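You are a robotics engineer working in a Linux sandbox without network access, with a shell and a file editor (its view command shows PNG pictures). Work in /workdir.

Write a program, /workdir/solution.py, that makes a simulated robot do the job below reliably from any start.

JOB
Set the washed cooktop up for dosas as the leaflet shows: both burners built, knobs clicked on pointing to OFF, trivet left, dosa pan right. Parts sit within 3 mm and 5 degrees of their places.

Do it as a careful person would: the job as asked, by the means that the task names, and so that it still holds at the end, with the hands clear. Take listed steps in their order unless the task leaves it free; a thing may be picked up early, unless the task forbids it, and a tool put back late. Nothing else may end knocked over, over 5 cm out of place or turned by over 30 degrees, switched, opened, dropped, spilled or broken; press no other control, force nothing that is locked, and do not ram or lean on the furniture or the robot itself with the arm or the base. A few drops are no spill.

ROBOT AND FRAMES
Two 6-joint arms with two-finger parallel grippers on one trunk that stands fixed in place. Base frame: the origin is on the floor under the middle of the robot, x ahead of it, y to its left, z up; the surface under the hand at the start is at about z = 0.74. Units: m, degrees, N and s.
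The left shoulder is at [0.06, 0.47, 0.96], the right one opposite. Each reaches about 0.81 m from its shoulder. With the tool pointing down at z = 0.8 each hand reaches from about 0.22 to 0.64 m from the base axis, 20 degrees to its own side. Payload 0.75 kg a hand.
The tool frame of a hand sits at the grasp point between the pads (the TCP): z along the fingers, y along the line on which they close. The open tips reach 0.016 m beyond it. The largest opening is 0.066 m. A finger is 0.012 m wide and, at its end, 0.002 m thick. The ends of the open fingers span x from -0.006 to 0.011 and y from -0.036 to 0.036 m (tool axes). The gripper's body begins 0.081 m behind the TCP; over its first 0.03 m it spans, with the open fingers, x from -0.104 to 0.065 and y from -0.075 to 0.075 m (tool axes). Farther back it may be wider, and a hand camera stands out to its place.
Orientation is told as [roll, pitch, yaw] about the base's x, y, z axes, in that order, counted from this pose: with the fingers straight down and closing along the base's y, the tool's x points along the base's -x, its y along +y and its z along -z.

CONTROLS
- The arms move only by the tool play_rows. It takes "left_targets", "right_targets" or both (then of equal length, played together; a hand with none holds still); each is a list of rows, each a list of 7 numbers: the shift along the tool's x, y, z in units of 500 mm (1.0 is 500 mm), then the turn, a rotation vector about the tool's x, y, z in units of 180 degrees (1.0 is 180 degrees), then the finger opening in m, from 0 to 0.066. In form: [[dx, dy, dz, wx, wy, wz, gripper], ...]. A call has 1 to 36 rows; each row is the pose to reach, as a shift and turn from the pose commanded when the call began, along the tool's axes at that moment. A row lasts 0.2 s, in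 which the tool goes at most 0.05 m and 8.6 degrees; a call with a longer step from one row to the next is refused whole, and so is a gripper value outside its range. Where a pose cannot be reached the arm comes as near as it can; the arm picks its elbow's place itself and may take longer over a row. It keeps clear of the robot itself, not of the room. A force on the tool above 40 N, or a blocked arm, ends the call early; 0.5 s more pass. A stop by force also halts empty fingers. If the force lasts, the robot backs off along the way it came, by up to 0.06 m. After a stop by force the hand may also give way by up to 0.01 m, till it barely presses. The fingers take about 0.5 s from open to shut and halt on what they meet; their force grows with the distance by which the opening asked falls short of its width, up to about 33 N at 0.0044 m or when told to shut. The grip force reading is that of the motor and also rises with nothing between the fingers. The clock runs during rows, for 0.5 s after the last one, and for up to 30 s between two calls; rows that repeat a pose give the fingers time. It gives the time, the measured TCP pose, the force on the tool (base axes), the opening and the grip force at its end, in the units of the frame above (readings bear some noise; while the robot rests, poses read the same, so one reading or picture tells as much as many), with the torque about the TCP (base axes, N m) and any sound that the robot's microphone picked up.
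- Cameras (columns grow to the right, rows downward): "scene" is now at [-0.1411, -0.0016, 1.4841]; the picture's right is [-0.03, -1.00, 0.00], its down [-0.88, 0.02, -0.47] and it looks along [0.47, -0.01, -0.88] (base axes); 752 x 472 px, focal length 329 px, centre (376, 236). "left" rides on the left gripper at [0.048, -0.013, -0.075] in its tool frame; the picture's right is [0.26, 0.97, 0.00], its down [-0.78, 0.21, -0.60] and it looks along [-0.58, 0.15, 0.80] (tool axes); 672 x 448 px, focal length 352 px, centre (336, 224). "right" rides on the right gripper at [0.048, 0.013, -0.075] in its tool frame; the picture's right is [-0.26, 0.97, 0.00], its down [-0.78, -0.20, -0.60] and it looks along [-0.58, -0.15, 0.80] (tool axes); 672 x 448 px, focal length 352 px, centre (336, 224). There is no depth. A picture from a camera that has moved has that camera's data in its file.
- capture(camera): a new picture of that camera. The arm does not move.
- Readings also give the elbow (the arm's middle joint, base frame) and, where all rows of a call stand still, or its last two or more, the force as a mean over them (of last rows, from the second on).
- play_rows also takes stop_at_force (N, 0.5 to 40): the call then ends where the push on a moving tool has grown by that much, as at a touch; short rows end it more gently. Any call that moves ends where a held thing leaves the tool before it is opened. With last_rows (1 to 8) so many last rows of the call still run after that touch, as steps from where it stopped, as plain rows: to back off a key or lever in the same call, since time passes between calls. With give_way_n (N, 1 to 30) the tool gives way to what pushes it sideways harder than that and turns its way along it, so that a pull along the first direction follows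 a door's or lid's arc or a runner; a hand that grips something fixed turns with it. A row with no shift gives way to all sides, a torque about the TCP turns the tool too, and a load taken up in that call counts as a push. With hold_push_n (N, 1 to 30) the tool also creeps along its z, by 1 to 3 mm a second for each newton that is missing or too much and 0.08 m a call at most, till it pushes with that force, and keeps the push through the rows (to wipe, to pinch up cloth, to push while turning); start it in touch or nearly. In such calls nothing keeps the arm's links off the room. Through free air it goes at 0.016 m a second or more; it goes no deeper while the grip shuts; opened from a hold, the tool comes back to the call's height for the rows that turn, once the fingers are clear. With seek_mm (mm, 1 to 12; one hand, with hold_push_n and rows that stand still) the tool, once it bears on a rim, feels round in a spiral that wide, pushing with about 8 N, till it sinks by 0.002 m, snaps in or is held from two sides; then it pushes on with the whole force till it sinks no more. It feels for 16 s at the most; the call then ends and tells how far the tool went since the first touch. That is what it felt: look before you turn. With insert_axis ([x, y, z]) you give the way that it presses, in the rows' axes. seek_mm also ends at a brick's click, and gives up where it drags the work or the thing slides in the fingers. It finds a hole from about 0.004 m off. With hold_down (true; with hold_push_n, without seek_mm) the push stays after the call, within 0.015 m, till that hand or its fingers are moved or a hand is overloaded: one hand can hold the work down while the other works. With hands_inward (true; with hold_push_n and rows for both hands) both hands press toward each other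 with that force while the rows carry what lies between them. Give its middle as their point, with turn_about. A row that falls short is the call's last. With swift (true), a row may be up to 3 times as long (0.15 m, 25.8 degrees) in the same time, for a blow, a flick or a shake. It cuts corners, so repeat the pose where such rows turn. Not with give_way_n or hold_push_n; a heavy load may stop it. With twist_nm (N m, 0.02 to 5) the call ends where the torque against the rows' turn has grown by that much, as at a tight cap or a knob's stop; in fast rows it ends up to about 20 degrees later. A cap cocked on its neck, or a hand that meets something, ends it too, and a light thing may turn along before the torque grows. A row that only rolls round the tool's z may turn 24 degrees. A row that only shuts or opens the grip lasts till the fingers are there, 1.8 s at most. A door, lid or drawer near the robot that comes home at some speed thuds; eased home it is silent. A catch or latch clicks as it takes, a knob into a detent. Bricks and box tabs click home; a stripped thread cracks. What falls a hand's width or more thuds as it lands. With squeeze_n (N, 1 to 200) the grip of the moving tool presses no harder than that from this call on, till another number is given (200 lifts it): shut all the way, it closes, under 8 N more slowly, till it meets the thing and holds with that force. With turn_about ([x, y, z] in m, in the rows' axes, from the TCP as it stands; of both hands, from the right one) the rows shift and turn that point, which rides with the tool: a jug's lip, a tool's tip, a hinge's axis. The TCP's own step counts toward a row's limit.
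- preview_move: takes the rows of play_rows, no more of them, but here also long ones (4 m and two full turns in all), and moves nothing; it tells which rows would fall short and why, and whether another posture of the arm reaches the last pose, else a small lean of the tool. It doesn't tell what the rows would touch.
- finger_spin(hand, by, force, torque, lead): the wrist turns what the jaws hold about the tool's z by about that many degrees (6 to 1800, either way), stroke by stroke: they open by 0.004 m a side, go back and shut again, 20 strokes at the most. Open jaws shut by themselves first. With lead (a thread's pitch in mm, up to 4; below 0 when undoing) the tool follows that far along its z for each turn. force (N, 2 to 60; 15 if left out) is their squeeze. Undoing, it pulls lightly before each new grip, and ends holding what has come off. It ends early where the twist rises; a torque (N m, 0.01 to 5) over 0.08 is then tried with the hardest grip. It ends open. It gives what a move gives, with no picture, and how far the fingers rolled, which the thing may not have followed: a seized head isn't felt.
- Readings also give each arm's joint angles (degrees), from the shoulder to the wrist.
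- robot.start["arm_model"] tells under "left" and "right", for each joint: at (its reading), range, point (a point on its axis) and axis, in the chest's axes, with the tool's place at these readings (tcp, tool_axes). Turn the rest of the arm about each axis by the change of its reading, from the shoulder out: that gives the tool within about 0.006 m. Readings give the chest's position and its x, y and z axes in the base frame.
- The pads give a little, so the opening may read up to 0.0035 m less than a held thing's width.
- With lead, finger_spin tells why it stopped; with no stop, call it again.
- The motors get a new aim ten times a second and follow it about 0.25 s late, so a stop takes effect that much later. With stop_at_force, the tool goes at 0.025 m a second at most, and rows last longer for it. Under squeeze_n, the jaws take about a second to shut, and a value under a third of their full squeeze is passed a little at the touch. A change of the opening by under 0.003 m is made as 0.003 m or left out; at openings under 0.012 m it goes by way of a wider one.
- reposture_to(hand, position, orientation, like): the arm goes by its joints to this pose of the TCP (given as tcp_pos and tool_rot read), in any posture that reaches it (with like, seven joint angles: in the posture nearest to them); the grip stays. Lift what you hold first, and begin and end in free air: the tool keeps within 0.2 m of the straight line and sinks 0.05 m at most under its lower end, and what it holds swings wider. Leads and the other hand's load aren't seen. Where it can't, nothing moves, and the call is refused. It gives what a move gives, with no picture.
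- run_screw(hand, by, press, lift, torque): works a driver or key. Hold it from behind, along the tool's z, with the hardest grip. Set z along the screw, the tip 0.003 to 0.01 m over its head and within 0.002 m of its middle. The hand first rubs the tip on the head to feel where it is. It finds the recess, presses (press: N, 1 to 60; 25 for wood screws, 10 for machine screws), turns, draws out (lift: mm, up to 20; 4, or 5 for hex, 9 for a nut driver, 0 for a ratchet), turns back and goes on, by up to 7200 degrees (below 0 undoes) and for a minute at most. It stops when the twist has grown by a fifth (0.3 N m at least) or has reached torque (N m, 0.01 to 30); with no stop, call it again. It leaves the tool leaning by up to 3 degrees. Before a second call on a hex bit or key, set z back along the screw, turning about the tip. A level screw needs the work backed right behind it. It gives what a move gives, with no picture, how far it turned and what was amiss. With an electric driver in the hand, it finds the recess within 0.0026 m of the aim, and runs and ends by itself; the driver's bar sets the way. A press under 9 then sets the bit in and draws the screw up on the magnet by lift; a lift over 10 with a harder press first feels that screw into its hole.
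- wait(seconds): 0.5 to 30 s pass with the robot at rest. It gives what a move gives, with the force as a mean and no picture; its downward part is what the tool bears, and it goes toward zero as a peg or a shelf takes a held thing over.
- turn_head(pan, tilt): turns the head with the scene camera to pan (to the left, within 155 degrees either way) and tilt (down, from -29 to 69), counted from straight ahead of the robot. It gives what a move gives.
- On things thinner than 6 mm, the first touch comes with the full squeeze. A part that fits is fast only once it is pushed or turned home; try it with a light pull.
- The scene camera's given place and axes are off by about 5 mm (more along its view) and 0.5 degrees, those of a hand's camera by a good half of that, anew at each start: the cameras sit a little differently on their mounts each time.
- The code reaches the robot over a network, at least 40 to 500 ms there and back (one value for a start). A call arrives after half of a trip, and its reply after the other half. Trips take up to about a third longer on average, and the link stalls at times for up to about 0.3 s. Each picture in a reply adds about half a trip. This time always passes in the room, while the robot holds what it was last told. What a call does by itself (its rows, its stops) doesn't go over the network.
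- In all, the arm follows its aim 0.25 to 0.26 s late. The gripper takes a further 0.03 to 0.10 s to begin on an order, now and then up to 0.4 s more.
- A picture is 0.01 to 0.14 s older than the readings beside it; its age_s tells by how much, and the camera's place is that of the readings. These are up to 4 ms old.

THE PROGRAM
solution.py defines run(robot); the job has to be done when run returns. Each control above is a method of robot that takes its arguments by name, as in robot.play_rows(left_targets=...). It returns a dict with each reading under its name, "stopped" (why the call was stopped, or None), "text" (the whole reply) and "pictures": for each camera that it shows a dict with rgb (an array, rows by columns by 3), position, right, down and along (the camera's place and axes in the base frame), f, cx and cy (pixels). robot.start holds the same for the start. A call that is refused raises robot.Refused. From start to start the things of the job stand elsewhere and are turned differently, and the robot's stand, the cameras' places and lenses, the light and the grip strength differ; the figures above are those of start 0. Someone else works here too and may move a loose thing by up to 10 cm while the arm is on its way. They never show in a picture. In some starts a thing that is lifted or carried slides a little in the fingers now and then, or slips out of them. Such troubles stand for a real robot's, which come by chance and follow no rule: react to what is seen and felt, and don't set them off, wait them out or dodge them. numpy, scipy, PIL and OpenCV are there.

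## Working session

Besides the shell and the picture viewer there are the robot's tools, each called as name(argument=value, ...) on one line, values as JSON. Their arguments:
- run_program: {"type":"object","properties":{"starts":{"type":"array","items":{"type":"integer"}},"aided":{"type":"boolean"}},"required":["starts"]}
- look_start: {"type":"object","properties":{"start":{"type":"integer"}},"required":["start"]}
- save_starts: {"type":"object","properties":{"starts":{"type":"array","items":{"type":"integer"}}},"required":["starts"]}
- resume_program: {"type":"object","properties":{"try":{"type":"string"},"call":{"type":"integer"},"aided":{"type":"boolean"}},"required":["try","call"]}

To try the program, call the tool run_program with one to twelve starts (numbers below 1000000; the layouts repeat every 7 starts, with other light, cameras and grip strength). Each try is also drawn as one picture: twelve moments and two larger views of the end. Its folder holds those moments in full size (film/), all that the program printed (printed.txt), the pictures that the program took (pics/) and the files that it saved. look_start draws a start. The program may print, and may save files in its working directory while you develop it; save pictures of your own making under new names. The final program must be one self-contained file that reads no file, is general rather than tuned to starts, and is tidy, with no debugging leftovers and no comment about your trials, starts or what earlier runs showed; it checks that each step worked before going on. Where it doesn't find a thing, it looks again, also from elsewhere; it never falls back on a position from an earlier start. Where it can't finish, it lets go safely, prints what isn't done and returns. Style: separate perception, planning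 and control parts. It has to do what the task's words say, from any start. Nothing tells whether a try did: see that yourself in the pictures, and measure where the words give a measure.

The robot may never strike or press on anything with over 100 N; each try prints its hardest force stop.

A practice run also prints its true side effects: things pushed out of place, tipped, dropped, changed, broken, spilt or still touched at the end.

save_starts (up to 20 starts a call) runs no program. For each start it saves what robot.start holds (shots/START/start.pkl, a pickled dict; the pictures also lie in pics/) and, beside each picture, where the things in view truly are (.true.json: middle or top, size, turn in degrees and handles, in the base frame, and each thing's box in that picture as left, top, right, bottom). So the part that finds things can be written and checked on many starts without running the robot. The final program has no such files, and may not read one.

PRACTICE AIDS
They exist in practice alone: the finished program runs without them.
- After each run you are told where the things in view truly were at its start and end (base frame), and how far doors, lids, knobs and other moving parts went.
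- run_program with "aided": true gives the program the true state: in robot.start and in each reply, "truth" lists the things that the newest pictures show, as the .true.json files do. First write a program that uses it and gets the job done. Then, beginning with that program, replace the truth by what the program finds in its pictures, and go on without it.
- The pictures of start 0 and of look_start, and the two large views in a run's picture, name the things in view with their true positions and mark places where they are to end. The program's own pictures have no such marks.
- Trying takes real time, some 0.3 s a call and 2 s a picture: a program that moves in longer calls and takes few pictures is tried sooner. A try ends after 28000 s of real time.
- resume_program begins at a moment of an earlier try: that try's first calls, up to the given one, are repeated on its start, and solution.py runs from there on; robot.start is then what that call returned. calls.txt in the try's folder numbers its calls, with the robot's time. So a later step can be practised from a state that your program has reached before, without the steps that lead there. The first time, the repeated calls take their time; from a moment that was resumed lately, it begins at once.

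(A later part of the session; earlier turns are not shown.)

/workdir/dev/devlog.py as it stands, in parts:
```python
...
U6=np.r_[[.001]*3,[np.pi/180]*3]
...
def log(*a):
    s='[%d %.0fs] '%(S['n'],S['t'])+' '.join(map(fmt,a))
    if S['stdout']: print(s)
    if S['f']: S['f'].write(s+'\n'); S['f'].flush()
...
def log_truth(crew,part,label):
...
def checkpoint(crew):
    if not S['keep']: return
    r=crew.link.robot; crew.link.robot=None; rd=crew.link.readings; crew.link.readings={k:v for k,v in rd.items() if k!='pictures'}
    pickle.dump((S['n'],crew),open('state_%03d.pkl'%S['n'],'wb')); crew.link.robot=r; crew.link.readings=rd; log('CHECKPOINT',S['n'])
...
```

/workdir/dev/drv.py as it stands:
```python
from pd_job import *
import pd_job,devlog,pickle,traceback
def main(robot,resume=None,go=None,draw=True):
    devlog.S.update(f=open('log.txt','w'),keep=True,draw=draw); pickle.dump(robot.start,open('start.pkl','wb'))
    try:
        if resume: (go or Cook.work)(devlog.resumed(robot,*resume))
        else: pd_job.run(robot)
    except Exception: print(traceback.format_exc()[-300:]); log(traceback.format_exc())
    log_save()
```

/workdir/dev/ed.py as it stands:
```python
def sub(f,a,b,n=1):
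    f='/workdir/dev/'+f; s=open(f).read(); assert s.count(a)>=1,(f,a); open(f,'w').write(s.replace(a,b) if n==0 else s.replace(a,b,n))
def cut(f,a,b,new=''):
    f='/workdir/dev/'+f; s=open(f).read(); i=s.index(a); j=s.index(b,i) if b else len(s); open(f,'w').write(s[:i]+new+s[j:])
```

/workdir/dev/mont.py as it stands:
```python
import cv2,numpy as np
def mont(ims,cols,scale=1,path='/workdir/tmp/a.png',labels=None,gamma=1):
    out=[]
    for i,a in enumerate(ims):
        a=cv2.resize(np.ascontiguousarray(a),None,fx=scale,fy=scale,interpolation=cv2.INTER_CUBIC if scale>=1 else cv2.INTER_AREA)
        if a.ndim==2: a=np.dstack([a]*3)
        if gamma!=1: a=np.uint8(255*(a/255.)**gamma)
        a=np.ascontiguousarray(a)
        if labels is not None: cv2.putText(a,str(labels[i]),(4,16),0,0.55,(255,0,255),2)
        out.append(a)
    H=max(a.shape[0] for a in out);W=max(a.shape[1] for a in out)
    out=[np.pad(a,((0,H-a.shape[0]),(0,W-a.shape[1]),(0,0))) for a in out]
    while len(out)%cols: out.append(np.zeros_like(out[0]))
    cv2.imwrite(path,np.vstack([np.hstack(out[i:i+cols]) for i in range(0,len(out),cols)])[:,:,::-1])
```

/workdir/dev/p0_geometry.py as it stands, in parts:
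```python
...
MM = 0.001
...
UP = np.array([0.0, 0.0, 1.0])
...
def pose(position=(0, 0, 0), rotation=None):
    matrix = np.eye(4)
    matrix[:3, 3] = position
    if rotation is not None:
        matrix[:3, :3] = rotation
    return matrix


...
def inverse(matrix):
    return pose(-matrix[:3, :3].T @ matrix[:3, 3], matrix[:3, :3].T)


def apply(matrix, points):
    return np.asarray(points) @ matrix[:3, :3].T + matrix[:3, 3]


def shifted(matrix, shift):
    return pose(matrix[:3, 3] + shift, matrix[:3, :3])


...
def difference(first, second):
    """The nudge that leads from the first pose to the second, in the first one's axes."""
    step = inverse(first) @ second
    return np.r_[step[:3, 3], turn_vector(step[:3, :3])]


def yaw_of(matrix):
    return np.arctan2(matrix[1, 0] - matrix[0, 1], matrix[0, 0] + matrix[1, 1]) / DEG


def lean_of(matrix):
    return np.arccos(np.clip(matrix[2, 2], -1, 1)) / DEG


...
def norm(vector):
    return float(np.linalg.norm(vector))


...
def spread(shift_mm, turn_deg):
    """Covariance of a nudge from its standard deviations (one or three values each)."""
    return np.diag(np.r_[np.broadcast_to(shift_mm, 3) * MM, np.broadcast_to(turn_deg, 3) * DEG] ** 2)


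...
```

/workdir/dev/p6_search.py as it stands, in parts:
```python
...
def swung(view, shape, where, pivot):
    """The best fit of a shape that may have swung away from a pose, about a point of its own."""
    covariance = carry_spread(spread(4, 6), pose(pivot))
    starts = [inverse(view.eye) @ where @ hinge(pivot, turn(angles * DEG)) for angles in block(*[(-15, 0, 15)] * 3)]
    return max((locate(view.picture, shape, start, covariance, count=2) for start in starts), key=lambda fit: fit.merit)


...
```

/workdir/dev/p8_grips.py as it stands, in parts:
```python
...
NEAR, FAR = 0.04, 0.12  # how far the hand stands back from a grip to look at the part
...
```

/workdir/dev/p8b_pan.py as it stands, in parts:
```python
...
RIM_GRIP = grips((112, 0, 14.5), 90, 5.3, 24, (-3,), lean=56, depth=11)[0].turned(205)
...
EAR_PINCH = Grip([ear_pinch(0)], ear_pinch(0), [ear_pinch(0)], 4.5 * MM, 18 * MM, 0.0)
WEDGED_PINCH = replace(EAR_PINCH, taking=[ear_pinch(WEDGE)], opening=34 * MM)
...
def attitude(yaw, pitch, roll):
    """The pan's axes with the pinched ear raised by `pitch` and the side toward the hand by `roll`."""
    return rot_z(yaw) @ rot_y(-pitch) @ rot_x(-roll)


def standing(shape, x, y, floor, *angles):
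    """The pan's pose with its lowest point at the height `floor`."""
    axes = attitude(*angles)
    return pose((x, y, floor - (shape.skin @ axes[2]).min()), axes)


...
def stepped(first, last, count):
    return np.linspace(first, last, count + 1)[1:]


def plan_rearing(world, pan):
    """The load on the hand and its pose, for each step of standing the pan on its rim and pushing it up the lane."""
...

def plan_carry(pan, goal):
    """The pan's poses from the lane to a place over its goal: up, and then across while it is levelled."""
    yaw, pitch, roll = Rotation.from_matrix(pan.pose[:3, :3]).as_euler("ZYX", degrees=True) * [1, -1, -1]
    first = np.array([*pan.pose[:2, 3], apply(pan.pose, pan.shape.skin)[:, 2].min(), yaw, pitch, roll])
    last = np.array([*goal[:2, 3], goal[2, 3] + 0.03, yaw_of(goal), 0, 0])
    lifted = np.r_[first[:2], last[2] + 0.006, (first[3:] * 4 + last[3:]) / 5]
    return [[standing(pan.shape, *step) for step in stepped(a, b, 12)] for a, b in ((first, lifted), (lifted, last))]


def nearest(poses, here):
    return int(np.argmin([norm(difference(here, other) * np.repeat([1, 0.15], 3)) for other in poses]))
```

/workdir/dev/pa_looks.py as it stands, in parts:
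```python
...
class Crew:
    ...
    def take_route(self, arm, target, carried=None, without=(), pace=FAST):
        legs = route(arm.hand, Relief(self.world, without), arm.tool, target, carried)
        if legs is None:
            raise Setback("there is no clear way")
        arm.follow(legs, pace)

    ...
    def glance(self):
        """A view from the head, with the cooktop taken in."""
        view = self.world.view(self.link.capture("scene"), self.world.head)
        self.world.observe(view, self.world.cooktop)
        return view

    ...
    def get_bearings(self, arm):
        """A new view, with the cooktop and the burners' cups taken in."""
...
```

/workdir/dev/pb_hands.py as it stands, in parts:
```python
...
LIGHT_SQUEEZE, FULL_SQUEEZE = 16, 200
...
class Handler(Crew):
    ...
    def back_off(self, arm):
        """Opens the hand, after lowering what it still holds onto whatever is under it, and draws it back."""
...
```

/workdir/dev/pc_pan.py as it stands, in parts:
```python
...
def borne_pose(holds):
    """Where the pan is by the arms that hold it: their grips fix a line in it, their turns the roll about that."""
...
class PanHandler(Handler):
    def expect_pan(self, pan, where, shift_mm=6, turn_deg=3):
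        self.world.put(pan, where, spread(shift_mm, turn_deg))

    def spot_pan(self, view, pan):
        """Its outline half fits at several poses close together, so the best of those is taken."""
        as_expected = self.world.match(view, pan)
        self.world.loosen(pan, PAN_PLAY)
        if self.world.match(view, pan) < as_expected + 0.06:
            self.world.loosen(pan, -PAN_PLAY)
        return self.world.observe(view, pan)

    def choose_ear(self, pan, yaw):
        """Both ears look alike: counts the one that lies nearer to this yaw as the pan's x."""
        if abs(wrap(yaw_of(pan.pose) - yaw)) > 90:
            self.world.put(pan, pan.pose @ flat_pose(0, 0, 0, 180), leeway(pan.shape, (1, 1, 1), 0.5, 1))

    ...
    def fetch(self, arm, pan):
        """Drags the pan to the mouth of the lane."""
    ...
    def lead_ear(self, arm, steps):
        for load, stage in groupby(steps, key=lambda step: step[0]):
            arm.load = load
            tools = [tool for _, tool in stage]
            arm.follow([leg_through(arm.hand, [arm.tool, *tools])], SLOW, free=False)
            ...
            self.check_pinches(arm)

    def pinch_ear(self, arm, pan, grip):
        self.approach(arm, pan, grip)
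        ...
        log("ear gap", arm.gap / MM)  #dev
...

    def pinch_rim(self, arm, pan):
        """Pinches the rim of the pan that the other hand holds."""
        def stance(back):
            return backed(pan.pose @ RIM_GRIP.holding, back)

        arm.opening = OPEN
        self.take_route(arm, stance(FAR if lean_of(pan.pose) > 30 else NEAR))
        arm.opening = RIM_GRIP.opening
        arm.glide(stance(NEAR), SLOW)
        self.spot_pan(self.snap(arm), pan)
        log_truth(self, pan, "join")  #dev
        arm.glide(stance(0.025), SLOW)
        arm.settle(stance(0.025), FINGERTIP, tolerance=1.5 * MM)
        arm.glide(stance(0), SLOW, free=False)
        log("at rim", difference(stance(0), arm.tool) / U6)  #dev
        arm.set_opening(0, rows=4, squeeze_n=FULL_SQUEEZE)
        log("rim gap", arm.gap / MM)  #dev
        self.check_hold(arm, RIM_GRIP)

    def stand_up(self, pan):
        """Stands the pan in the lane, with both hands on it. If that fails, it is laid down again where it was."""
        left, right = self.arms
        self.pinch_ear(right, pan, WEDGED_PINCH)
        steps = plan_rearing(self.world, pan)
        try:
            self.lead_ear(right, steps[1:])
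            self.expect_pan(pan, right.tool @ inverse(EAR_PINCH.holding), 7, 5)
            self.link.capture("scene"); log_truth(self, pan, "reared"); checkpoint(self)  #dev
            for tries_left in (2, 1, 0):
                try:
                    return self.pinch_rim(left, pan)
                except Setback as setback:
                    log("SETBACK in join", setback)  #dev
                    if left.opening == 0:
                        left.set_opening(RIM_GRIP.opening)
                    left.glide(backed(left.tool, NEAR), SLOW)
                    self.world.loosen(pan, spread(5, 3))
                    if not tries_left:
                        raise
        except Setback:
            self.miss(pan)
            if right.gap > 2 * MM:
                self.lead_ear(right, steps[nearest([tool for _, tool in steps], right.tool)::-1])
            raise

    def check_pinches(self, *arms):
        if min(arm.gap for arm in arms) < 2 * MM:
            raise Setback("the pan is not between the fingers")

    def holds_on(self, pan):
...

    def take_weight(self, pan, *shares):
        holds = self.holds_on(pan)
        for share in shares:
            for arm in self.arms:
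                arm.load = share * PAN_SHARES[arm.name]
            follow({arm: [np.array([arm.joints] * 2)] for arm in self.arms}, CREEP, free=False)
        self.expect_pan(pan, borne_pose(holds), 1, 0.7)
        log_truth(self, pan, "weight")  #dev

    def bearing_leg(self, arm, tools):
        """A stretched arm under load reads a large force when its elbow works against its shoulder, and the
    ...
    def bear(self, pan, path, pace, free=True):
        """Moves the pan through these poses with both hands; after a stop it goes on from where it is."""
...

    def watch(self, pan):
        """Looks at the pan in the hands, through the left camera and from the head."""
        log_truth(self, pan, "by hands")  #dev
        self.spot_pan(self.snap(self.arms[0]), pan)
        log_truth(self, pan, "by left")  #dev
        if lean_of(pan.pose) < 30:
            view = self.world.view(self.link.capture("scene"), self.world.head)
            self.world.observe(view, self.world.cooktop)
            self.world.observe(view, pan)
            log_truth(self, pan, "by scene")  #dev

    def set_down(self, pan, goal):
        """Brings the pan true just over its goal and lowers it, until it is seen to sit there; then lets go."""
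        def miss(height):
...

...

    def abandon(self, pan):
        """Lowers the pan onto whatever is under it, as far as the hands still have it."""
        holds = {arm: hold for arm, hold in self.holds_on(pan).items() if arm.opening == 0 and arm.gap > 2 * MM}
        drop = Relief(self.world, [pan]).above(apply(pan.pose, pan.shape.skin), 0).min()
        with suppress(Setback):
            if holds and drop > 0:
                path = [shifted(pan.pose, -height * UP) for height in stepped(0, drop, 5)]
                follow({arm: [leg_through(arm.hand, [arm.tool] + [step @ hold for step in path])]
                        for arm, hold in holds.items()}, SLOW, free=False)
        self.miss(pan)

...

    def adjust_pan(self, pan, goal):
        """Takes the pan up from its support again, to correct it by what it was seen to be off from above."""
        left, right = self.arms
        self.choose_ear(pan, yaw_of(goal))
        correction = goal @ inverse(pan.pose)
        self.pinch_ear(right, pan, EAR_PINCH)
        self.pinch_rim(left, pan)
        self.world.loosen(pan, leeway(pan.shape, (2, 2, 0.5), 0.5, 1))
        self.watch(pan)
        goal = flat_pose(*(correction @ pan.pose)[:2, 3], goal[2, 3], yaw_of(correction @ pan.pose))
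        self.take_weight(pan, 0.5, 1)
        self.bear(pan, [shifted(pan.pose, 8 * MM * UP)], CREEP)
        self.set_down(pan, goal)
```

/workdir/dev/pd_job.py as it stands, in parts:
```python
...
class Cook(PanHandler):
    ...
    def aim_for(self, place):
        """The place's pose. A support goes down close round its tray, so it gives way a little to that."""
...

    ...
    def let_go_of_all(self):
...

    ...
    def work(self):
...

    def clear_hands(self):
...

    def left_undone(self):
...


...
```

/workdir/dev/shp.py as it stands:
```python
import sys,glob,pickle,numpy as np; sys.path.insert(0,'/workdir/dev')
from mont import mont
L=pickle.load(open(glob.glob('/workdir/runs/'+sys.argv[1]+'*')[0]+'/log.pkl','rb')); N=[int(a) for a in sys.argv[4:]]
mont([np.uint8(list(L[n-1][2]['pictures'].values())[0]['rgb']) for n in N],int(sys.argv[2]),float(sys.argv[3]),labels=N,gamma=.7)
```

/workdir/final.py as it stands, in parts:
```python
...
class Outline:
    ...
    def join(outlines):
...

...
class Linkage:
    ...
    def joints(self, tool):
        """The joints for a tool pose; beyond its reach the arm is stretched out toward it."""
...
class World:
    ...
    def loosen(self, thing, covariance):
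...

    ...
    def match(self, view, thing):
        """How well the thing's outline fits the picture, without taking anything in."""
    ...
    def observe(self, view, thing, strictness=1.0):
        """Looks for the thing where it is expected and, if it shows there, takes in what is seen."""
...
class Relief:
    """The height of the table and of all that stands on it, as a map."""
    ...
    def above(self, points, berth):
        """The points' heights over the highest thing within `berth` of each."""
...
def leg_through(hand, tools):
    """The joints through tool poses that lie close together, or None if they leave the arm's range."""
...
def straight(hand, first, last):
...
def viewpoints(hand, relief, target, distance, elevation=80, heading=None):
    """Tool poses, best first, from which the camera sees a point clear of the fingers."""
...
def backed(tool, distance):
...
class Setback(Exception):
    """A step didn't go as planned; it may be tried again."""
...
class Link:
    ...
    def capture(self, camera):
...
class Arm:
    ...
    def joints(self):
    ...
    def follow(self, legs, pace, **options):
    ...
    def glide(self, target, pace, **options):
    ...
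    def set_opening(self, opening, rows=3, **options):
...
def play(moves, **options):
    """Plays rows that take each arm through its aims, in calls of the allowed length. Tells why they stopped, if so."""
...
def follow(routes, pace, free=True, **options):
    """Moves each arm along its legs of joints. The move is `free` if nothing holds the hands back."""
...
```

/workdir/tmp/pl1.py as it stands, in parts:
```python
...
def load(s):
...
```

```bash
cd /workdir/dev; python3 - <<'E'
from ed import *
sub('pc_pan.py','''        """Pinches the rim of the pan that the other hand holds."""
        def stance(back):
            return backed(pan.pose @ RIM_GRIP.holding, back)

        arm.opening = OPEN
''','''        """Pinches the rim of the pan that the other hand holds."""
        def stance(back):
            return backed(pan.pose @ RIM_GRIP.holding, back)

        arm.opening = OPEN
        if lean_of(pan.pose) > 30:
            self.look_round(arm, pan)
''')
sub('pc_pan.py','''    def choose_ear(self, pan, yaw):''','''    def seek_pan(self, pan, *arms):
        """Looks from the head for the standing pan, which may have swung about the grip of one of these arms."""
        view = self.glance()
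        fits = [swung(view, pan.shape, pan.pose, apply(inverse(pan.pose) @ arm.tool, FINGERTIP)) for arm in arms]
        best = max(fits, key=lambda fit: fit.merit)
        log("seek", best.merit, self.world.match(view, pan), difference(pan.pose, view.eye @ best.pose) / U6)  #dev
        if best.support > 0.7 and best.merit > self.world.match(view, pan) + 0.06:
            self.expect_pan(pan, view.eye @ best.pose, 3, 2)
            self.world.observe(view, pan)
        log_truth(self, pan, "sought")  #dev

    def look_round(self, arm, pan):
        """Looks at the standing pan with the free hand, from where its outline shows well."""
        for tool in viewpoints(arm.hand, Relief(self.world), pan.pose[:3, 3], 0.36, 55, -150 * arm.hand.side)[:20:7]:
            self.take_route(arm, tool)
            if self.spot_pan(self.get_bearings(arm), pan):
                log_truth(self, pan, "vantage")  #dev
                return
        raise Setback("the pan is not where it should stand")

    def choose_ear(self, pan, yaw):''')
cut('pc_pan.py','''    def stand_up(self, pan):''','''    def check_pinches(self, *arms):''','''    def join(self, arm, pan):
        """Has the second hand pinch the standing pan, in up to three tries."""
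        for tries_left in (2, 1, 0):
            try:
                return self.pinch_rim(arm, pan)
            except Setback as setback:
                log("SETBACK in join", setback)  #dev
                self.back_off(arm)
                self.world.loosen(pan, spread(5, 3))
                if not tries_left:
                    raise

    def stand_up(self, pan):
        """Stands the pan in the lane, with both hands on it. If that fails, it is laid down again where it was."""
        left, right = self.arms
        self.pinch_ear(right, pan, WEDGED_PINCH)
        steps = plan_rearing(self.world, pan)
        try:
            self.lead_ear(right, steps[1:])
            self.expect_pan(pan, right.tool @ inverse(EAR_PINCH.holding), 7, 5)
            self.link.capture("scene"); log_truth(self, pan, "reared"); checkpoint(self)  #dev
            self.join(left, pan)
        except Setback:
            self.miss(pan)
            if right.gap > 2 * MM:
                self.lead_ear(right, steps[nearest([tool for _, tool in steps], right.tool)::-1])
            raise

''')
sub('pc_pan.py','''            view = self.world.view(self.link.capture("scene"), self.world.head)
            self.world.observe(view, self.world.cooktop)
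            self.world.observe(view, pan)
''','''            self.world.observe(self.glance(), pan)
''')
cut('pc_pan.py','''    def abandon(self, pan):''','''    def adjust_pan(self, pan, goal):''','''    def lower(self, pan):
        """Lowers the pan onto whatever is under it, as far as the hands still have it."""
        holds = {arm: hold for arm, hold in self.holds_on(pan).items() if arm.opening == 0 and arm.gap > 2 * MM}
        drop = Relief(self.world, [pan]).above(apply(pan.pose, pan.shape.skin), 0).min()
        log("lower", drop / MM)  #dev
        with suppress(Setback):
            if holds and drop > 0:
                path = [shifted(pan.pose, -height * UP) for height in stepped(0, drop, 5)]
                follow({arm: [leg_through(arm.hand, [arm.tool] + [step @ hold for step in path])]
                        for arm, hold in holds.items()}, SLOW, free=False)

    def slides(self, pan, holds):
        """How far each hand's fingers have slid over the pan since they had these holds."""
        return {arm: norm(apply(hold - holds[arm], FINGERTIP)[:2]) + (arm.gap < 2 * MM)
                for arm, hold in self.holds_on(pan).items()}

    def regrip(self, pan, stand, holds):
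        """Stands the pan down where it was lifted from, and grips it anew with the hand that it has slid in."""
        left, right = self.arms
        firm, loose = sorted(self.arms, key=self.slides(pan, holds).get)
        log("SETBACK regrip", loose.name, self.slides(pan, holds).values())  #dev
        self.check_pinches(firm)
        self.lower(pan)
        firm.load, firm.bias = -3.0, np.zeros(6)
        if loose is left:
            self.back_off(left)
            left.glide(backed(left.tool, NEAR), SLOW)
            right.glide(stand @ holds[right], SLOW, free=False)
            self.expect_pan(pan, right.tool @ inverse(holds[right]), 5, 3)
            self.seek_pan(pan, right)
            self.join(left, pan)
        else:
            self.check_pinches(right)
            right.load, right.bias = 0.0, np.zeros(6)
            right.set_opening(0.01)
            follow({arm: [straight(arm.hand, arm.tool, stand @ hold)] for arm, hold in holds.items()}, SLOW, free=False)
            right.set_opening(0, rows=4, squeeze_n=FULL_SQUEEZE)
            self.check_pinches(right)
            self.expect_pan(pan, borne_pose(holds), 5, 3)
            self.seek_pan(pan, left)
            self.watch(pan)

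    def lift(self, pan, goal):
        """Lifts the standing pan out of the lane, and sees on the way that it stays put in both hands."""
        for tries_left in (3, 2, 1, 0):
            stand, holds, path = pan.pose, self.holds_on(pan), plan_lift(pan, goal)
            try:
                self.take_weight(pan, 0.35, 0.7, 1)
                for stage in (path[:3], path[3:]):
                    self.bear(pan, stage, 0.7 * SLOW)
                    self.seek_pan(pan, *self.arms)
                    log("slides", np.array(list(self.slides(pan, holds).values())) / MM)  #dev
                    if max(self.slides(pan, holds).values()) > 15 * MM:
                        raise Setback("the pan slides in the fingers")
                return
            except Setback:
                if not tries_left:
                    raise
                self.regrip(pan, stand, holds)

    def move_pan(self, pan, goal):
        self.fetch(self.arms[1], pan)
        checkpoint(self)  #dev
        self.stand_up(pan)
        checkpoint(self)  #dev
        try:
            self.lift(pan, goal)
            self.bear(pan, plan_carry(pan, goal), 0.7 * SLOW)
            checkpoint(self)  #dev
            self.set_down(pan, goal)
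        except Setback:
            self.lower(pan)
            self.miss(pan)
            raise

''')
cut('p8b_pan.py','''def plan_carry(pan, goal):''','''def nearest(poses, here):''','''def bearings(pan):
    """The pan's x, y, the height of its lowest point, and its attitude."""
    angles = Rotation.from_matrix(pan.pose[:3, :3]).as_euler("ZYX", degrees=True) * [1, -1, -1]
    return np.r_[pan.pose[:2, 3], apply(pan.pose, pan.shape.skin)[:, 2].min(), angles]


def plan_lift(pan, goal):
    """The pan's poses from the lane up to the height that it is carried at."""
    first = bearings(pan)
    last = np.r_[first[:2], goal[2, 3] + 0.036, 0.8 * first[3:] + [0.2 * yaw_of(goal), 0, 0]]
    return [standing(pan.shape, *step) for step in stepped(first, last, 12)]


def plan_carry(pan, goal):
    """The pan's poses across to a place over its goal, while it is levelled."""
    last = (*goal[:2, 3], goal[2, 3] + 0.03, yaw_of(goal), 0, 0)
    return [standing(pan.shape, *step) for step in stepped(bearings(pan), last, 12)]


''')
E
grep -n "def apply" -A4 p0_geometry.py; cd ..; grep -v "settle\|sighting\|short" runs/077_start60/log.txt | awk -F'[][ ]' '($2>=405 && $2<=424)' | cut -c1-220
```

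```text
63:def apply(matrix, points):
64-    return np.asarray(points) @ matrix[:3, :3].T + matrix[:3, 3]
65-
66-
67-def shifted(matrix, shift):
[406 1123s] reared 5.5 [ 4.17 -5.88  1.17] [-0.91 -0.73 -0.14] [0.0, -5.3, 2.9]
[407 1123s] TRUTH reared Pan [ 320. -160.  861.] z [ 711. 1011.] yaw -86 tilt 80 | est-true [-5.45 -3.97  5.23] dyaw 11.7 lean 87.1
[407 1123s] CHECKPOINT 407
[409 1131s]   fit left cooktop  OK sup 0.78 len 55 sur 0.683 [ 0.1  -0.58  0.13 -0.09 -0.01  0.01] sd [0.17 0.42 0.66 0.11 0.12 0.07]
[409 1131s]   fit left dosa pan  OK sup 0.746 len 197 sur 1.96 [-5.81  5.68  8.31  7.49  2.25 -1.26] sd [0.66 0.54 0.41 0.1  0.11 0.21]
[409 1131s] TRUTH vantage Pan [ 320. -160.  861.] z [ 711. 1011.] yaw -86 tilt 80 | est-true [2.18 2.87 2.71] dyaw 7.38 lean 80.1
[412 1142s]   fit left dosa pan  OK sup 0.704 len 167 sur 2.01 [ 0.71  0.62 -0.96  0.3  -0.02  0.2 ] sd [0.71 0.23 0.16 0.06 0.08 0.15]
[412 1142s] TRUTH join Pan [ 320. -160.  861.] z [ 711. 1011.] yaw -86 tilt 80 | est-true [1.76 2.23 2.04] dyaw 7.54 lean 79.9
[414 1148s] at rim [ 1.49  0.79 -0.73 -0.22  0.25 -0.08]
[415 1150s] rim gap 6
[415 1150s] CHECKPOINT 415
[418 1155s] TRUTH weight Pan [ 316. -162.  861.] z [ 711. 1012.] yaw -84 tilt 80 | est-true [2.7  3.   2.85] dyaw 7.28 lean 79.5
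[419 1162s]   borne left 5 [-1.6  -1.84  1.28] [ 0.37 -0.81 -0.89] [6.5, -9.3, -3.1] [ 56.  25.  64.  42.  65. -70.] [-0.02 -0.11  0.21 -0.32 -0.27 -0.16]
[419 1162s]   borne right 4.7 [ 4.06 -1.16  4.48] [-1.13  0.01 -0.45] [1.8, -1.7, -4.2] [ 12. -17. 125.  33.  56.  73.] [ 0.14 -0.05  0.01  0.08  0.34  0.5 ]
[419 1162s] TRUTH by hands Pan [ 316. -164. 1012.] z [ 876. 1148.] yaw -78 tilt 65 | est-true [2.23 3.74 3.72] dyaw 3.03 lean 63.3
[420 1162s]   fit left dosa pan  OK sup 0.774 len 103 sur 2.02 [-0.67 -0.93 -0.78 -2.58 -0.94  0.03] sd [1.37 0.58 0.56 0.15 0.19 0.21]
[420 1162s] TRUTH by left Pan [ 316. -164. 1012.] z [ 876. 1148.] yaw -78 tilt 65 | est-true [1.31 4.4  3.64] dyaw 3.83 lean 65.7
[422 1177s]   borne left 4.7 [ 6.88  6.04 -3.33] [ 0.28  0.57 -0.47] [3.5, -2.4, -8.7] [ 51.  52.  50. -26.  29. -62.] [ 0.3  -0.19  0.27 -0.35 -0.28 -0.15]
[422 1177s]   borne right 4.5 [-0.6   1.84  2.53] [-0.85  0.42 -0.17] [4.3, -0.5, -7.1] [  5.  48.  79. 123.  50. -46.] [ 0.12 -0.08  0.05  0.   -0.12  0.57]
[422 1177s] TRUTH by hands Pan [ 641. -135.  905.] z [883. 927.] yaw -67 tilt 2 | est-true [-2.5   6.31  5.25] dyaw 0.457 lean 1.46
[423 1177s]   fit left dosa pan  OK sup 0.8 len 104 sur 1.08 [ 0.18 -0.41 -1.01 -2.86 -0.2   0.47] sd [2.01 0.64 0.75 0.18 0.24 0.25]
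[423 1177s] TRUTH by left Pan [ 641. -135.  905.] z [883. 927.] yaw -67 tilt 2 | est-true [-2.22  6.24  4.26] dyaw 0.878 lean 2.47
[424 1177s]   fit scene cooktop  OK sup 0.579 len 71 sur 0.234 [ 0.01 -0.02  0.05  0.    0.   -0.01] sd [0.48 0.29 0.51 0.08 0.1  0.08]
[424 1177s]   fit scene dosa pan  OK sup 0.62 len 92 sur 1.58 [ 2.42 -0.37 -1.02  0.18 -0.09 -0.17] sd [0.95 0.94 0.89 0.2  0.22 0.27]
[424 1177s] TRUTH by scene Pan [ 641. -135.  905.] z [883. 927.] yaw -67 tilt 2 | est-true [-1.56  4.17  3.21] dyaw 0.735 lean 2.4
[424 1177s] CHECKPOINT 424
```

```bash
cd /workdir; cat > tmp/t_lift.py <<'E'
import sys; sys.path.insert(0,'/workdir/dev')
from drv import *
def go(c):
    place=c.places[-1]; pan=place.part; goal=c.aim_for(place); left,right=c.arms
    try:
        c.lift(pan,goal); c.bear(pan, plan_carry(pan, goal), 0.7 * SLOW); c.set_down(pan,goal)
    except Setback as e:
        log('SETBACK',e); c.lower(pan); c.miss(pan); c.let_go_of_all()
    c.work(); c.clear_hands(); print(c.left_undone())
def run(robot): main(robot,RES,go,draw=False)
E
(cat tmp/t_lift.py; echo "RES=('077_start61',418)") > solution.py; ls runs/077_start62/state* runs/077_start65/state* | tail -30 | tr '\n' ' '
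```

```text
runs/077_start62/state_073.pkl runs/077_start62/state_134.pkl runs/077_start62/state_159.pkl runs/077_start62/state_179.pkl runs/077_start62/state_200.pkl runs/077_start62/state_232.pkl runs/077_start62/state_263.pkl runs/077_start62/state_302.pkl runs/077_start62/state_326.pkl runs/077_start62/state_365.pkl runs/077_start62/state_408.pkl runs/077_start62/state_422.pkl runs/077_start62/state_431.pkl runs/077_start62/state_440.pkl runs/077_start65/state_031.pkl runs/077_start65/state_065.pkl runs/077_start65/state_087.pkl runs/077_start65/state_113.pkl runs/077_start65/state_173.pkl runs/077_start65/state_195.pkl runs/077_start65/state_217.pkl runs/077_start65/state_247.pkl runs/077_start65/state_279.pkl runs/077_start65/state_321.pkl runs/077_start65/state_343.pkl runs/077_start65/state_382.pkl runs/077_start65/state_412.pkl runs/077_start65/state_426.pkl runs/077_start65/state_434.pkl runs/077_start65/state_443.pkl 
```

resume_program(try="077_start61", call=418, aided=true)

```text
start 61: the program ran to its end; ended at 1371 s after 72 calls; force stops 0; side effects: none; picture: runs/082_start61/film.png
truly, at the start (base frame, m): burner cup middle [0.348, 0.085, 0.776], turned -108.0 degrees; washed drip tray middle [0.288, 0.23, 0.747], turned -90.0 degrees; brass burner crown middle [0.341, -0.128, 0.748], turned -126.0 degrees; washed pan support middle [0.613, 0.321, 0.755], turned -93.0 degrees; burner cup middle [0.327, -0.003, 0.776], turned -108.0 degrees; washed drip tray middle [0.299, -0.509, 0.747], turned -105.0 degrees; brass burner crown middle [0.226, -0.068, 0.748], turned -88.0 degrees; washed pan support middle [0.345, 0.455, 0.755], turned -40.0 degrees; washed trivet middle [0.281, -0.291, 0.745], turned -87.0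 degrees; washed dosa pan middle [0.624, -0.47, 0.753], turned -6.0 degrees; cooktop knob middle [0.219, 0.051, 0.756], turned -21.0 degrees; cooktop knob middle [0.247, -0.145, 0.756], turned 176.0 degrees
truly, at the end (base frame, m): burner cup middle [0.585, 0.085, 0.8], turned -152.0 degrees; washed drip tray middle [0.585, 0.085, 0.83], turned -58.0 degrees; washed pan support middle [0.585, -0.186, 0.85], turned -135.0 degrees; washed drip tray middle [0.585, -0.185, 0.83], turned -76.0 degrees; brass burner crown middle [0.586, 0.084, 0.838], turned 23.0 degrees; washed pan support middle [0.584, 0.084, 0.85], turned 135.0 degrees; washed trivet middle [0.585, 0.085, 0.866], turned -90.0 degrees; washed dosa pan middle [0.586, -0.187, 0.879], turned -65.0 degrees; cooktop knob middle [0.419, 0.085, 0.853], turned -90.0 degrees; cooktop knob middle [0.419, -0.185, 0.853], turned -90.0 degrees
[]
```

```bash
cd /workdir; grep "seek\|slides\|sought\|SETBACK\|lower\|TRUTH join\|TRUTH vant\|gap\|by left" runs/082_start61/log.txt | cut -c1-200 | head -40; (cat tmp/t_lift.py; echo "RES=('077_start62',422)") > solution.py
```

```text
[423 1194s] TRUTH by left Pan [ 298. -158.  899.] z [ 752. 1045.] yaw -83 tilt 78 | est-true [3.75 4.26 1.82] dyaw 6.11 lean 78.2
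[424 1194s] seek 0.82 0.779 [ 2.58  0.27 -2.11  0.4  -0.19 -1.  ]
[424 1194s] TRUTH sought Pan [ 298. -158.  899.] z [ 752. 1045.] yaw -83 tilt 78 | est-true [3.75 4.26 1.82] dyaw 6.11 lean 78.2
[424 1194s] slides [3.03 1.46]
[426 1203s] TRUTH by left Pan [ 299. -157. 1011.] z [ 875. 1146.] yaw -81 tilt 65 | est-true [3.62 3.45 2.81] dyaw 3.1 lean 65.1
[427 1203s] seek 0.825 0.785 [ 2.52  2.07 -2.09  0.33 -0.47 -1.21]
[427 1203s] TRUTH sought Pan [ 299. -157. 1011.] z [ 875. 1146.] yaw -81 tilt 65 | est-true [3.62 3.45 2.81] dyaw 3.1 lean 65.1
[427 1203s] slides [3.98 1.86]
[430 1219s] TRUTH by left Pan [ 590. -188.  904.] z [887. 921.] yaw -67 tilt 1 | est-true [-2.16  2.59  4.36] dyaw 0.7 lean 1.18
[433 1224s] TRUTH by left Pan [ 586. -186.  882.] z [867. 897.] yaw -66 tilt 1 | est-true [-0.43  0.29  3.52] dyaw 0.504 lean 0.129
[436 1228s] TRUTH by left Pan [ 587. -186.  880.] z [866. 893.] yaw -66 tilt 0 | est-true [-0.48 -0.43  3.19] dyaw 0.362 lean 0.565
[439 1233s] TRUTH by left Pan [ 587. -185.  879.] z [865. 894.] yaw -66 tilt 0 | est-true [-0.76 -1.27  3.75] dyaw 0.84 lean 0.55
[442 1236s] TRUTH by left Pan [ 587. -186.  879.] z [866. 892.] yaw -66 tilt 0 | est-true [-0.56 -1.03  3.44] dyaw 0.334 lean 0.419
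[458 1286s] ear gap 4.2
[461 1296s] TRUTH join Pan [ 587. -186.  879.] z [866. 892.] yaw -66 tilt 0 | est-true [ 1.39 -1.62  1.59] dyaw -0.145 lean 0.514
[464 1304s] rim gap 6.7
[465 1304s] TRUTH by left Pan [ 589. -188.  879.] z [866. 892.] yaw -66 tilt 0 | est-true [0.94 0.03 1.59] dyaw -0.275 lean 0.365
[470 1312s] TRUTH by left Pan [ 588. -188.  889.] z [874. 904.] yaw -66 tilt 1 | est-true [ 1.05 -1.19  1.46] dyaw 0.192 lean 0.944
[473 1316s] TRUTH by left Pan [ 586. -187.  885.] z [870. 900.] yaw -65 tilt 1 | est-true [ 0.65 -0.81  1.75] dyaw -0.276 lean 0.488
[476 1320s] TRUTH by left Pan [ 586. -187.  879.] z [866. 892.] yaw -65 tilt 0 | est-true [ 0.73 -1.09  1.69] dyaw -0.225 lean 0.335
```

resume_program(try="077_start62", call=422, aided=true)

```text
start 62: the program ran to its end; ended at 1152 s after 52 calls; force stops 0; side effects: none; picture: runs/083_start62/film.png
truly, at the start (base frame, m): burner cup middle [0.317, 0.074, 0.776], turned -100.0 degrees; washed drip tray middle [0.285, 0.223, 0.747], turned -89.0 degrees; brass burner crown middle [0.335, -0.155, 0.748], turned -97.0 degrees; washed pan support middle [0.674, 0.35, 0.755], turned -76.0 degrees; burner cup middle [0.337, -0.024, 0.776], turned -91.0 degrees; washed drip tray middle [0.31, -0.475, 0.747], turned -91.0 degrees; brass burner crown middle [0.25, -0.068, 0.748], turned -85.0 degrees; washed pan support middle [0.378, 0.457, 0.755], turned -51.0 degrees; washed trivet middle [0.244, -0.286, 0.745], turned -89.0 degrees; washed dosa pan middle [0.652, -0.515, 0.753], turned 23.0 degrees; cooktop knob middle [0.232, 0.055, 0.756], turned -71.0 degrees; cooktop knob middle [0.241, -0.171, 0.756], turned -179.0 degrees
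truly, at the end (base frame, m): burner cup middle [0.586, 0.085, 0.8], turned -140.0 degrees; washed drip tray middle [0.585, 0.085, 0.83], turned -60.0 degrees; washed pan support middle [0.586, -0.187, 0.85], turned -135.0 degrees; washed drip tray middle [0.585, -0.186, 0.83], turned 77.0 degrees; brass burner crown middle [0.585, 0.085, 0.838], turned 5.0 degrees; washed pan support middle [0.585, 0.084, 0.85], turned 135.0 degrees; washed trivet middle [0.586, 0.085, 0.866], turned -90.0 degrees; washed dosa pan middle [0.585, -0.185, 0.879], turned -65.0 degrees; cooktop knob middle [0.419, 0.085, 0.853], turned -90.0 degrees; cooktop knob middle [0.419, -0.185, 0.853], turned -91.0 degrees
[]
```

```bash
cd /workdir; grep "seek\|slides\|sought\|SETBACK\|lower" runs/083_start62/log.txt | cut -c1-200 | head -40; cat > tmp/t_slip.py <<'E'
import sys; sys.path.insert(0,'/workdir/dev')
from drv import *
def go(c):
    place=c.places[-1]; pan=place.part; goal=c.aim_for(place); left,right=c.arms
    todo=list(PLAN); orig=c.bear; n=[0]
    def bear(*a,**k):
        n[0]+=1
        if todo and n[0]>=todo[0][0]:
            _,side,N=todo.pop(0); arm=c.arms[side]; log('INJECT',arm.name,N); play({arm:[arm.aim]*3},squeeze_n=N)
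        return orig(*a,**k)
    c.bear=bear
    try:
        c.lift(pan,goal); 
        if not FULL: return
        c.bear(pan, plan_carry(pan, goal), 0.7 * SLOW); c.set_down(pan,goal)
    except Setback as e:
        log('SETBACK',e); checkpoint(c); c.lower(pan); c.miss(pan); c.let_go_of_all()
        if not FULL: return
    c.work(); c.clear_hands(); print(c.left_undone())
def run(robot): main(robot,RES,go,draw=False)
E
(cat tmp/t_slip.py; echo "RES=('077_start62',422); FULL=0; PLAN=[(1,0,3),(3,0,3),(4,1,3)]") > solution.py
```

```text
[428 1037s] seek 0.845 0.205 [ -0.15  46.6   -3.26   0.68  -1.64 -18.33]
[428 1037s] TRUTH sought Pan [ 293. -153.  862.] z [ 712. 1012.] yaw -83 tilt 82 | est-true [-0.85  1.9   2.  ] dyaw -7.98 lean 81.5
[428 1037s] slides [270.63   1.97]
[428 1037s] SETBACK regrip left dict_values([0.27062758933940634, 0.00196877315443197])
[428 1037s] lower -0.907
[431 1046s] seek 0.836 0.808 [-3.37  7.63  5.06  6.65  1.78 -2.4 ]
[431 1046s] TRUTH sought Pan [ 297. -165.  861.] z [ 713. 1009.] yaw -85 tilt 80 | est-true [-5.24 -2.59  6.44] dyaw 10.6 lean 86.5
[445 1078s] seek 0.802 0.758 [ 1.53  1.47 -1.87  0.35 -0.43 -0.99]
[445 1078s] TRUTH sought Pan [ 294. -167.  902.] z [ 755. 1049.] yaw -81 tilt 78 | est-true [1.54 3.69 2.99] dyaw 6.42 lean 78.1
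[445 1078s] slides [2.1 1.5]
[448 1086s] seek 0.802 0.757 [ 2.11  2.45 -1.83  0.28 -0.5  -1.43]
[448 1086s] TRUTH sought Pan [ 297. -166. 1011.] z [ 877. 1146.] yaw -80 tilt 65 | est-true [0.72 3.85 3.67] dyaw 3.96 lean 65.1
[448 1086s] slides [2.1  2.26]
```

resume_program(try="077_start62", call=422, aided=true)

```text
start 62: the program ran to its end; ended at 1165 s after 61 calls; force stops 0; side effects: hob pan is still touched; picture: runs/084_start62/film.png
truly, at the start (base frame, m): burner cup middle [0.317, 0.074, 0.776], turned -100.0 degrees; washed drip tray middle [0.285, 0.223, 0.747], turned -89.0 degrees; brass burner crown middle [0.335, -0.155, 0.748], turned -97.0 degrees; washed pan support middle [0.674, 0.35, 0.755], turned -76.0 degrees; burner cup middle [0.337, -0.024, 0.776], turned -91.0 degrees; washed drip tray middle [0.31, -0.475, 0.747], turned -91.0 degrees; brass burner crown middle [0.25, -0.068, 0.748], turned -85.0 degrees; washed pan support middle [0.378, 0.457, 0.755], turned -51.0 degrees; washed trivet middle [0.244, -0.286, 0.745], turned -89.0 degrees; washed dosa pan middle [0.652, -0.515, 0.753], turned 23.0 degrees; cooktop knob middle [0.232, 0.055, 0.756], turned -71.0 degrees; cooktop knob middle [0.241, -0.171, 0.756], turned -179.0 degrees
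truly, at the end (base frame, m): washed drip tray middle [0.585, 0.085, 0.83], turned -60.0 degrees; brass burner crown middle [0.585, -0.185, 0.838], turned -96.0 degrees; washed pan support middle [0.586, -0.187, 0.85], turned -135.0 degrees; burner cup middle [0.585, -0.185, 0.8], turned -41.0 degrees; washed drip tray middle [0.585, -0.186, 0.83], turned 77.0 degrees; brass burner crown middle [0.585, 0.085, 0.838], turned 5.0 degrees; washed pan support middle [0.585, 0.084, 0.85], turned 135.0 degrees; washed trivet middle [0.586, 0.085, 0.866], turned -90.0 degrees; washed dosa pan middle [0.298, -0.156, 0.829], turned -83.0 degrees; cooktop knob middle [0.419, 0.085, 0.853], turned -90.0 degrees; cooktop knob middle [0.419, -0.185, 0.853], turned -91.0 degrees
ir/dev/devlog.py", line 48, in checkpoint
    pickle.dump((S['n'],crew),open('state_%03d.pkl'%S['n'],'wb')); crew.link.robot=r; crew.link.readings=rd; log('CHECKPOINT',S['n'])
    ~~~~~~~~~~~^^^^^^^^^^^^^^^^^^^^^^^^^^^^^^^^^^^^^^^^^^^^^^^^^^
AttributeError: Can't get local object 'go.<locals>.bear'
```

```bash
cd /workdir; grep "INJECT\|seek\|slides\|sought\|SETBACK\|lower\|TRUTH join\|TRUTH vant\|gap\|by left\|borne\|Trace\|Error" runs/084_start62/log.txt | cut -c1-170 | head -70
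```

```text
[425 1034s] INJECT left 3
[427 1038s]   borne left 66 [2.45 0.01 7.52] [-0.4  -1.75  0.16] [0.7, 0.4, 1.3] [-15. -31. 106.   2.  98. -16.] [-0.07  0.09  0.72  0.06  0.01 -0.05]
[427 1038s]   borne right 4.1 [-0.87  5.3   2.46] [ 0.32  0.5  -1.18] [0.9, 2.1, -5.1] [ 12.  -4. 136.  44.  47.  62.] [-0.42  0.08 -0.    0.16  0.15 -0.05]
[428 1038s] TRUTH by left Pan [ 292. -153.  862.] z [ 712. 1012.] yaw -83 tilt 82 | est-true [-1.8  -6.47 47.84] dyaw 8.84 lean 82.1
[429 1038s] seek 0.831 0.191 [  0.49  47.19  -3.82   0.82  -1.85 -18.44]
[429 1038s] TRUTH sought Pan [ 292. -153.  862.] z [ 712. 1012.] yaw -83 tilt 82 | est-true [-0.19  1.77  1.48] dyaw -8.01 lean 81.3
[429 1038s] slides [272.56   1.96]
[429 1038s] SETBACK regrip left dict_values([0.2725587712051133, 0.0019646049673817073])
[429 1038s] lower -1.31
[432 1047s] seek 0.831 0.799 [-3.29  8.49  5.37  7.08  1.86 -2.69]
[432 1047s] TRUTH sought Pan [ 297. -165.  861.] z [ 713. 1009.] yaw -85 tilt 80 | est-true [-5.45 -2.57  6.53] dyaw 10.8 lean 86.3
[434 1055s] TRUTH vantage Pan [ 297. -165.  861.] z [ 713. 1008.] yaw -85 tilt 80 | est-true [0.39 2.38 1.59] dyaw 6.96 lean 79.7
[437 1064s] TRUTH join Pan [ 297. -164.  861.] z [ 713. 1008.] yaw -85 tilt 80 | est-true [0.15 1.05 1.  ] dyaw 6.96 lean 79.6
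[441 1072s] rim gap 5.9
[445 1081s]   borne left 4.5 [-2.56 -2.44  1.51] [ 0.6  -0.65 -0.78] [5.0, -6.8, -7.0] [ 54.  34.  73.  57.  62. -84.] [-0.1  -0.08  0.13 -0.11  0.   -0.19]
[445 1081s]   borne right 5 [ 3.68 -1.03  1.84] [-0.64 -0.28 -1.03] [1.3, -0.4, -5.9] [ 11.  -4. 136.  41.  45.  63.] [0.03 0.03 0.07 0.05 0.05 0.37]
[446 1081s] TRUTH by left Pan [ 294. -167.  900.] z [ 755. 1045.] yaw -81 tilt 77 | est-true [1.17 2.89 2.68] dyaw 5.51 lean 77
[447 1081s] seek 0.779 0.743 [ 0.77  1.46 -1.77  0.22 -0.46 -0.83]
[447 1081s] TRUTH sought Pan [ 294. -167.  900.] z [ 755. 1045.] yaw -81 tilt 77 | est-true [1.17 2.89 2.68] dyaw 5.51 lean 77
[447 1081s] slides [1.24 1.21]
[447 1081s] INJECT left 3
[451 1088s] SETBACK regrip left dict_values([1.0612832748695737, 0.031783599018353266])
[451 1088s] lower 40.2
[457 1102s] seek 0.613 0.375 [-0.33 25.62 18.13 18.22  4.73 -8.71]
[457 1102s] TRUTH sought Pan [ 316. -165.  844.] z [724. 964.] yaw -90 tilt 61 | est-true [-18.47  -4.47  15.78] dyaw 12.3 lean 78.1
[464 1122s] SETBACK in join the pan is not where it should stand
[467 1134s] TRUTH vantage Pan [ 317. -164.  844.] z [724. 964.] yaw -90 tilt 61 | est-true [-3.49 -1.93  9.98] dyaw -2.78 lean 66.8
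[470 1143s] TRUTH join Pan [ 317. -164.  844.] z [724. 964.] yaw -90 tilt 61 | est-true [-0.51 -0.45  2.91] dyaw 0.739 lean 60.5
[473 1151s] rim gap 6.2
[476 1155s] INJECT right 3
[483 1164s] SETBACK regrip right dict_values([0.014000269399194404, 1.0328339452377124])
[483 1164s] lower -90.6
[483 1164s] SETBACK the pan is not between the fingers
[483 1164s] Traceback (most recent call last):
Traceback (most recent call last):
Traceback (most recent call last):
Traceback (most recent call last):
AttributeError: Can't get local object 'go.<locals>.bear'
```

```bash
cd /workdir/dev; python3 - <<'E'
from ed import *
cut('pc_pan.py','''        holds = self.holds_on(pan)
        for tries_left in range(4, -1, -1):''','''    def watch(self, pan):''','''        holds, turned = self.holds_on(pan), norm(difference(pan.pose, path[-1])[3:]) / DEG
        for tries_left in range(4, -1, -1):
            try:
                follow({arm: [self.bearing_leg(arm, [step @ hold for step in path])] for arm, hold in holds.items()},
                       pace, free=free)
                break
            except Setback:
                if not tries_left:
                    raise
                path = path[nearest(path, borne_pose(holds)):]
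            finally:
                self.expect_pan(pan, borne_pose(holds), 1 + turned / 40, (1.5 + turned / 25, 0.7, 0.7))
                self.check_pinches(*self.arms)
        for arm, hold in holds.items(): log("  borne", arm.name, arm.gap / MM, (apply(arm.tool, FINGERTIP) - apply(path[-1] @ hold, FINGERTIP)) / MM, difference(path[-1] @ hold, arm.tool)[3:] / DEG, self.link.readings[arm.name + "_contact_force"], arm.joints.round(), arm.bias)  #dev
        self.watch(pan)

''')
E
cd ..; cat > tmp/t_rl.py <<'E'
import sys; sys.path.insert(0,'/workdir/dev')
from drv import *
def go(c):
    place=c.places[-1]; pan=place.part; goal=c.aim_for(place); left,right=c.arms
    def show(i):
        c.link.capture('scene'); t=[t for t in devlog.S['truth'] if 'dosa' in t['name']][0]; R=c.link.readings
        print(i,t['centre'],t['yaw'],t['tilt'],[round(a.gap*1000,1) for a in c.arms],R['left_contact_force'],R['right_contact_force'], (apply(left.tool,FINGERTIP)/MM).round(), t.get('handles'))
    stand, holds, path = pan.pose, c.holds_on(pan), plan_lift(pan, goal); show('start')
    c.take_weight(pan,0.35,0.7,1)
    try:
        c.bear(pan,path[:K],0.7*SLOW); play({right:[right.aim]*3},squeeze_n=2); show('inj'); c.bear(pan,path[K:],0.7*SLOW)
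    except Setback as e: print(e)
    show('lost'); c.lower(pan); show('lowered'); c.back_off(right); show('off'); left.load=-3; left.bias*=0; left.glide(stand@holds[left],SLOW,free=False); show('back')
    c.stand,c.hs=stand,{a.name:h for a,h in holds.items()}; checkpoint(c); print(devlog.S['n'])
def run(robot): main(robot,RES,go,draw=False)
E
(cat tmp/t_rl.py; echo "RES=('077_start62',431); K=1") > solution.py
```

```text
(no output)
```

resume_program(try="077_start62", call=431, aided=true)

```text
start 62: the program ran to its end; ended at 1080 s after 19 calls; force stops 0; side effects: hob pan is still touched; picture: runs/085_start62/film.png
truly, at the start (base frame, m): burner cup middle [0.317, 0.074, 0.776], turned -100.0 degrees; washed drip tray middle [0.285, 0.223, 0.747], turned -89.0 degrees; brass burner crown middle [0.335, -0.155, 0.748], turned -97.0 degrees; washed pan support middle [0.674, 0.35, 0.755], turned -76.0 degrees; burner cup middle [0.337, -0.024, 0.776], turned -91.0 degrees; washed drip tray middle [0.31, -0.475, 0.747], turned -91.0 degrees; brass burner crown middle [0.25, -0.068, 0.748], turned -85.0 degrees; washed pan support middle [0.378, 0.457, 0.755], turned -51.0 degrees; washed trivet middle [0.244, -0.286, 0.745], turned -89.0 degrees; washed dosa pan middle [0.652, -0.515, 0.753], turned 23.0 degrees; cooktop knob middle [0.232, 0.055, 0.756], turned -71.0 degrees; cooktop knob middle [0.241, -0.171, 0.756], turned -179.0 degrees
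truly, at the end (base frame, m): washed drip tray middle [0.585, 0.085, 0.83], turned -60.0 degrees; brass burner crown middle [0.585, -0.185, 0.838], turned -96.0 degrees; washed pan support middle [0.586, -0.187, 0.85], turned -135.0 degrees; burner cup middle [0.585, -0.185, 0.8], turned -41.0 degrees; washed drip tray middle [0.585, -0.186, 0.83], turned 77.0 degrees; washed pan support middle [0.585, 0.084, 0.85], turned 135.0 degrees; washed trivet middle [0.586, 0.085, 0.866], turned -90.0 degrees; washed dosa pan middle [0.303, -0.125, 0.833], turned -65.0 degrees; cooktop knob middle [0.419, 0.085, 0.853], turned -90.0 degrees; cooktop knob middle [0.419, -0.185, 0.853], turned -91.0 degrees
start [0.292, -0.161, 0.864] -83.0 85 [5.7, 4.3] [1.7, 0.5, 1.8] [0.7, -3.0, 2.4] [275. -69. 920.] None
inj [0.29, -0.161, 0.876] -82.0 84 [5.0, 5.0] [0.6, -1.4, -7.7] [-1.4, 0.2, -5.5] [270. -71. 934.] None
the pan is not between the fingers
lost [0.309, -0.104, 0.853] -72.0 62 [4.6, 0.0] [-0.7, -0.7, -10.2] [-0.3, 0.3, -4.7] [263. -66. 952.] None
lowered [0.3, -0.124, 0.831] -64.0 51 [5.5, 0.0] [-9.3, 3.4, 0.5] [-0.1, 0.4, -2.9] [236. -79. 916.] None
off [0.301, -0.124, 0.831] -64.0 51 [5.4, 34.0] [-4.7, -0.8, 1.7] [-3.7, -1.4, -2.8] [237. -79. 916.] None
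back [0.303, -0.125, 0.833] -65.0 52 [6.0, 34.0] [-7.2, -1.9, 3.2] [-3.2, -2.0, -2.1] [241. -80. 920.] None
450
```

```bash
cd /workdir; python3 dev/shp.py 085_start62 2 1 $(python3 - <<'E'
import pickle
L=pickle.load(open('/workdir/runs/085_start62/log.pkl','rb'))
ids=[i+1 for i,(n,k,r) in enumerate(L) if n=='capture' and 'scene' in r['pictures']]
print(ids[0],ids[2],ids[3],ids[-1])
E
); ls runs/085_start62/film | head -20
```

```text
00_1029s.png
01_1054s.png
02_1054s.png
03_1063s.png
04_1069s.png
05_1069s.png
06_1072s.png
07_1072s.png
08_1077s.png
09_1080s.png
10_1080s.png
11_1080s.png
```

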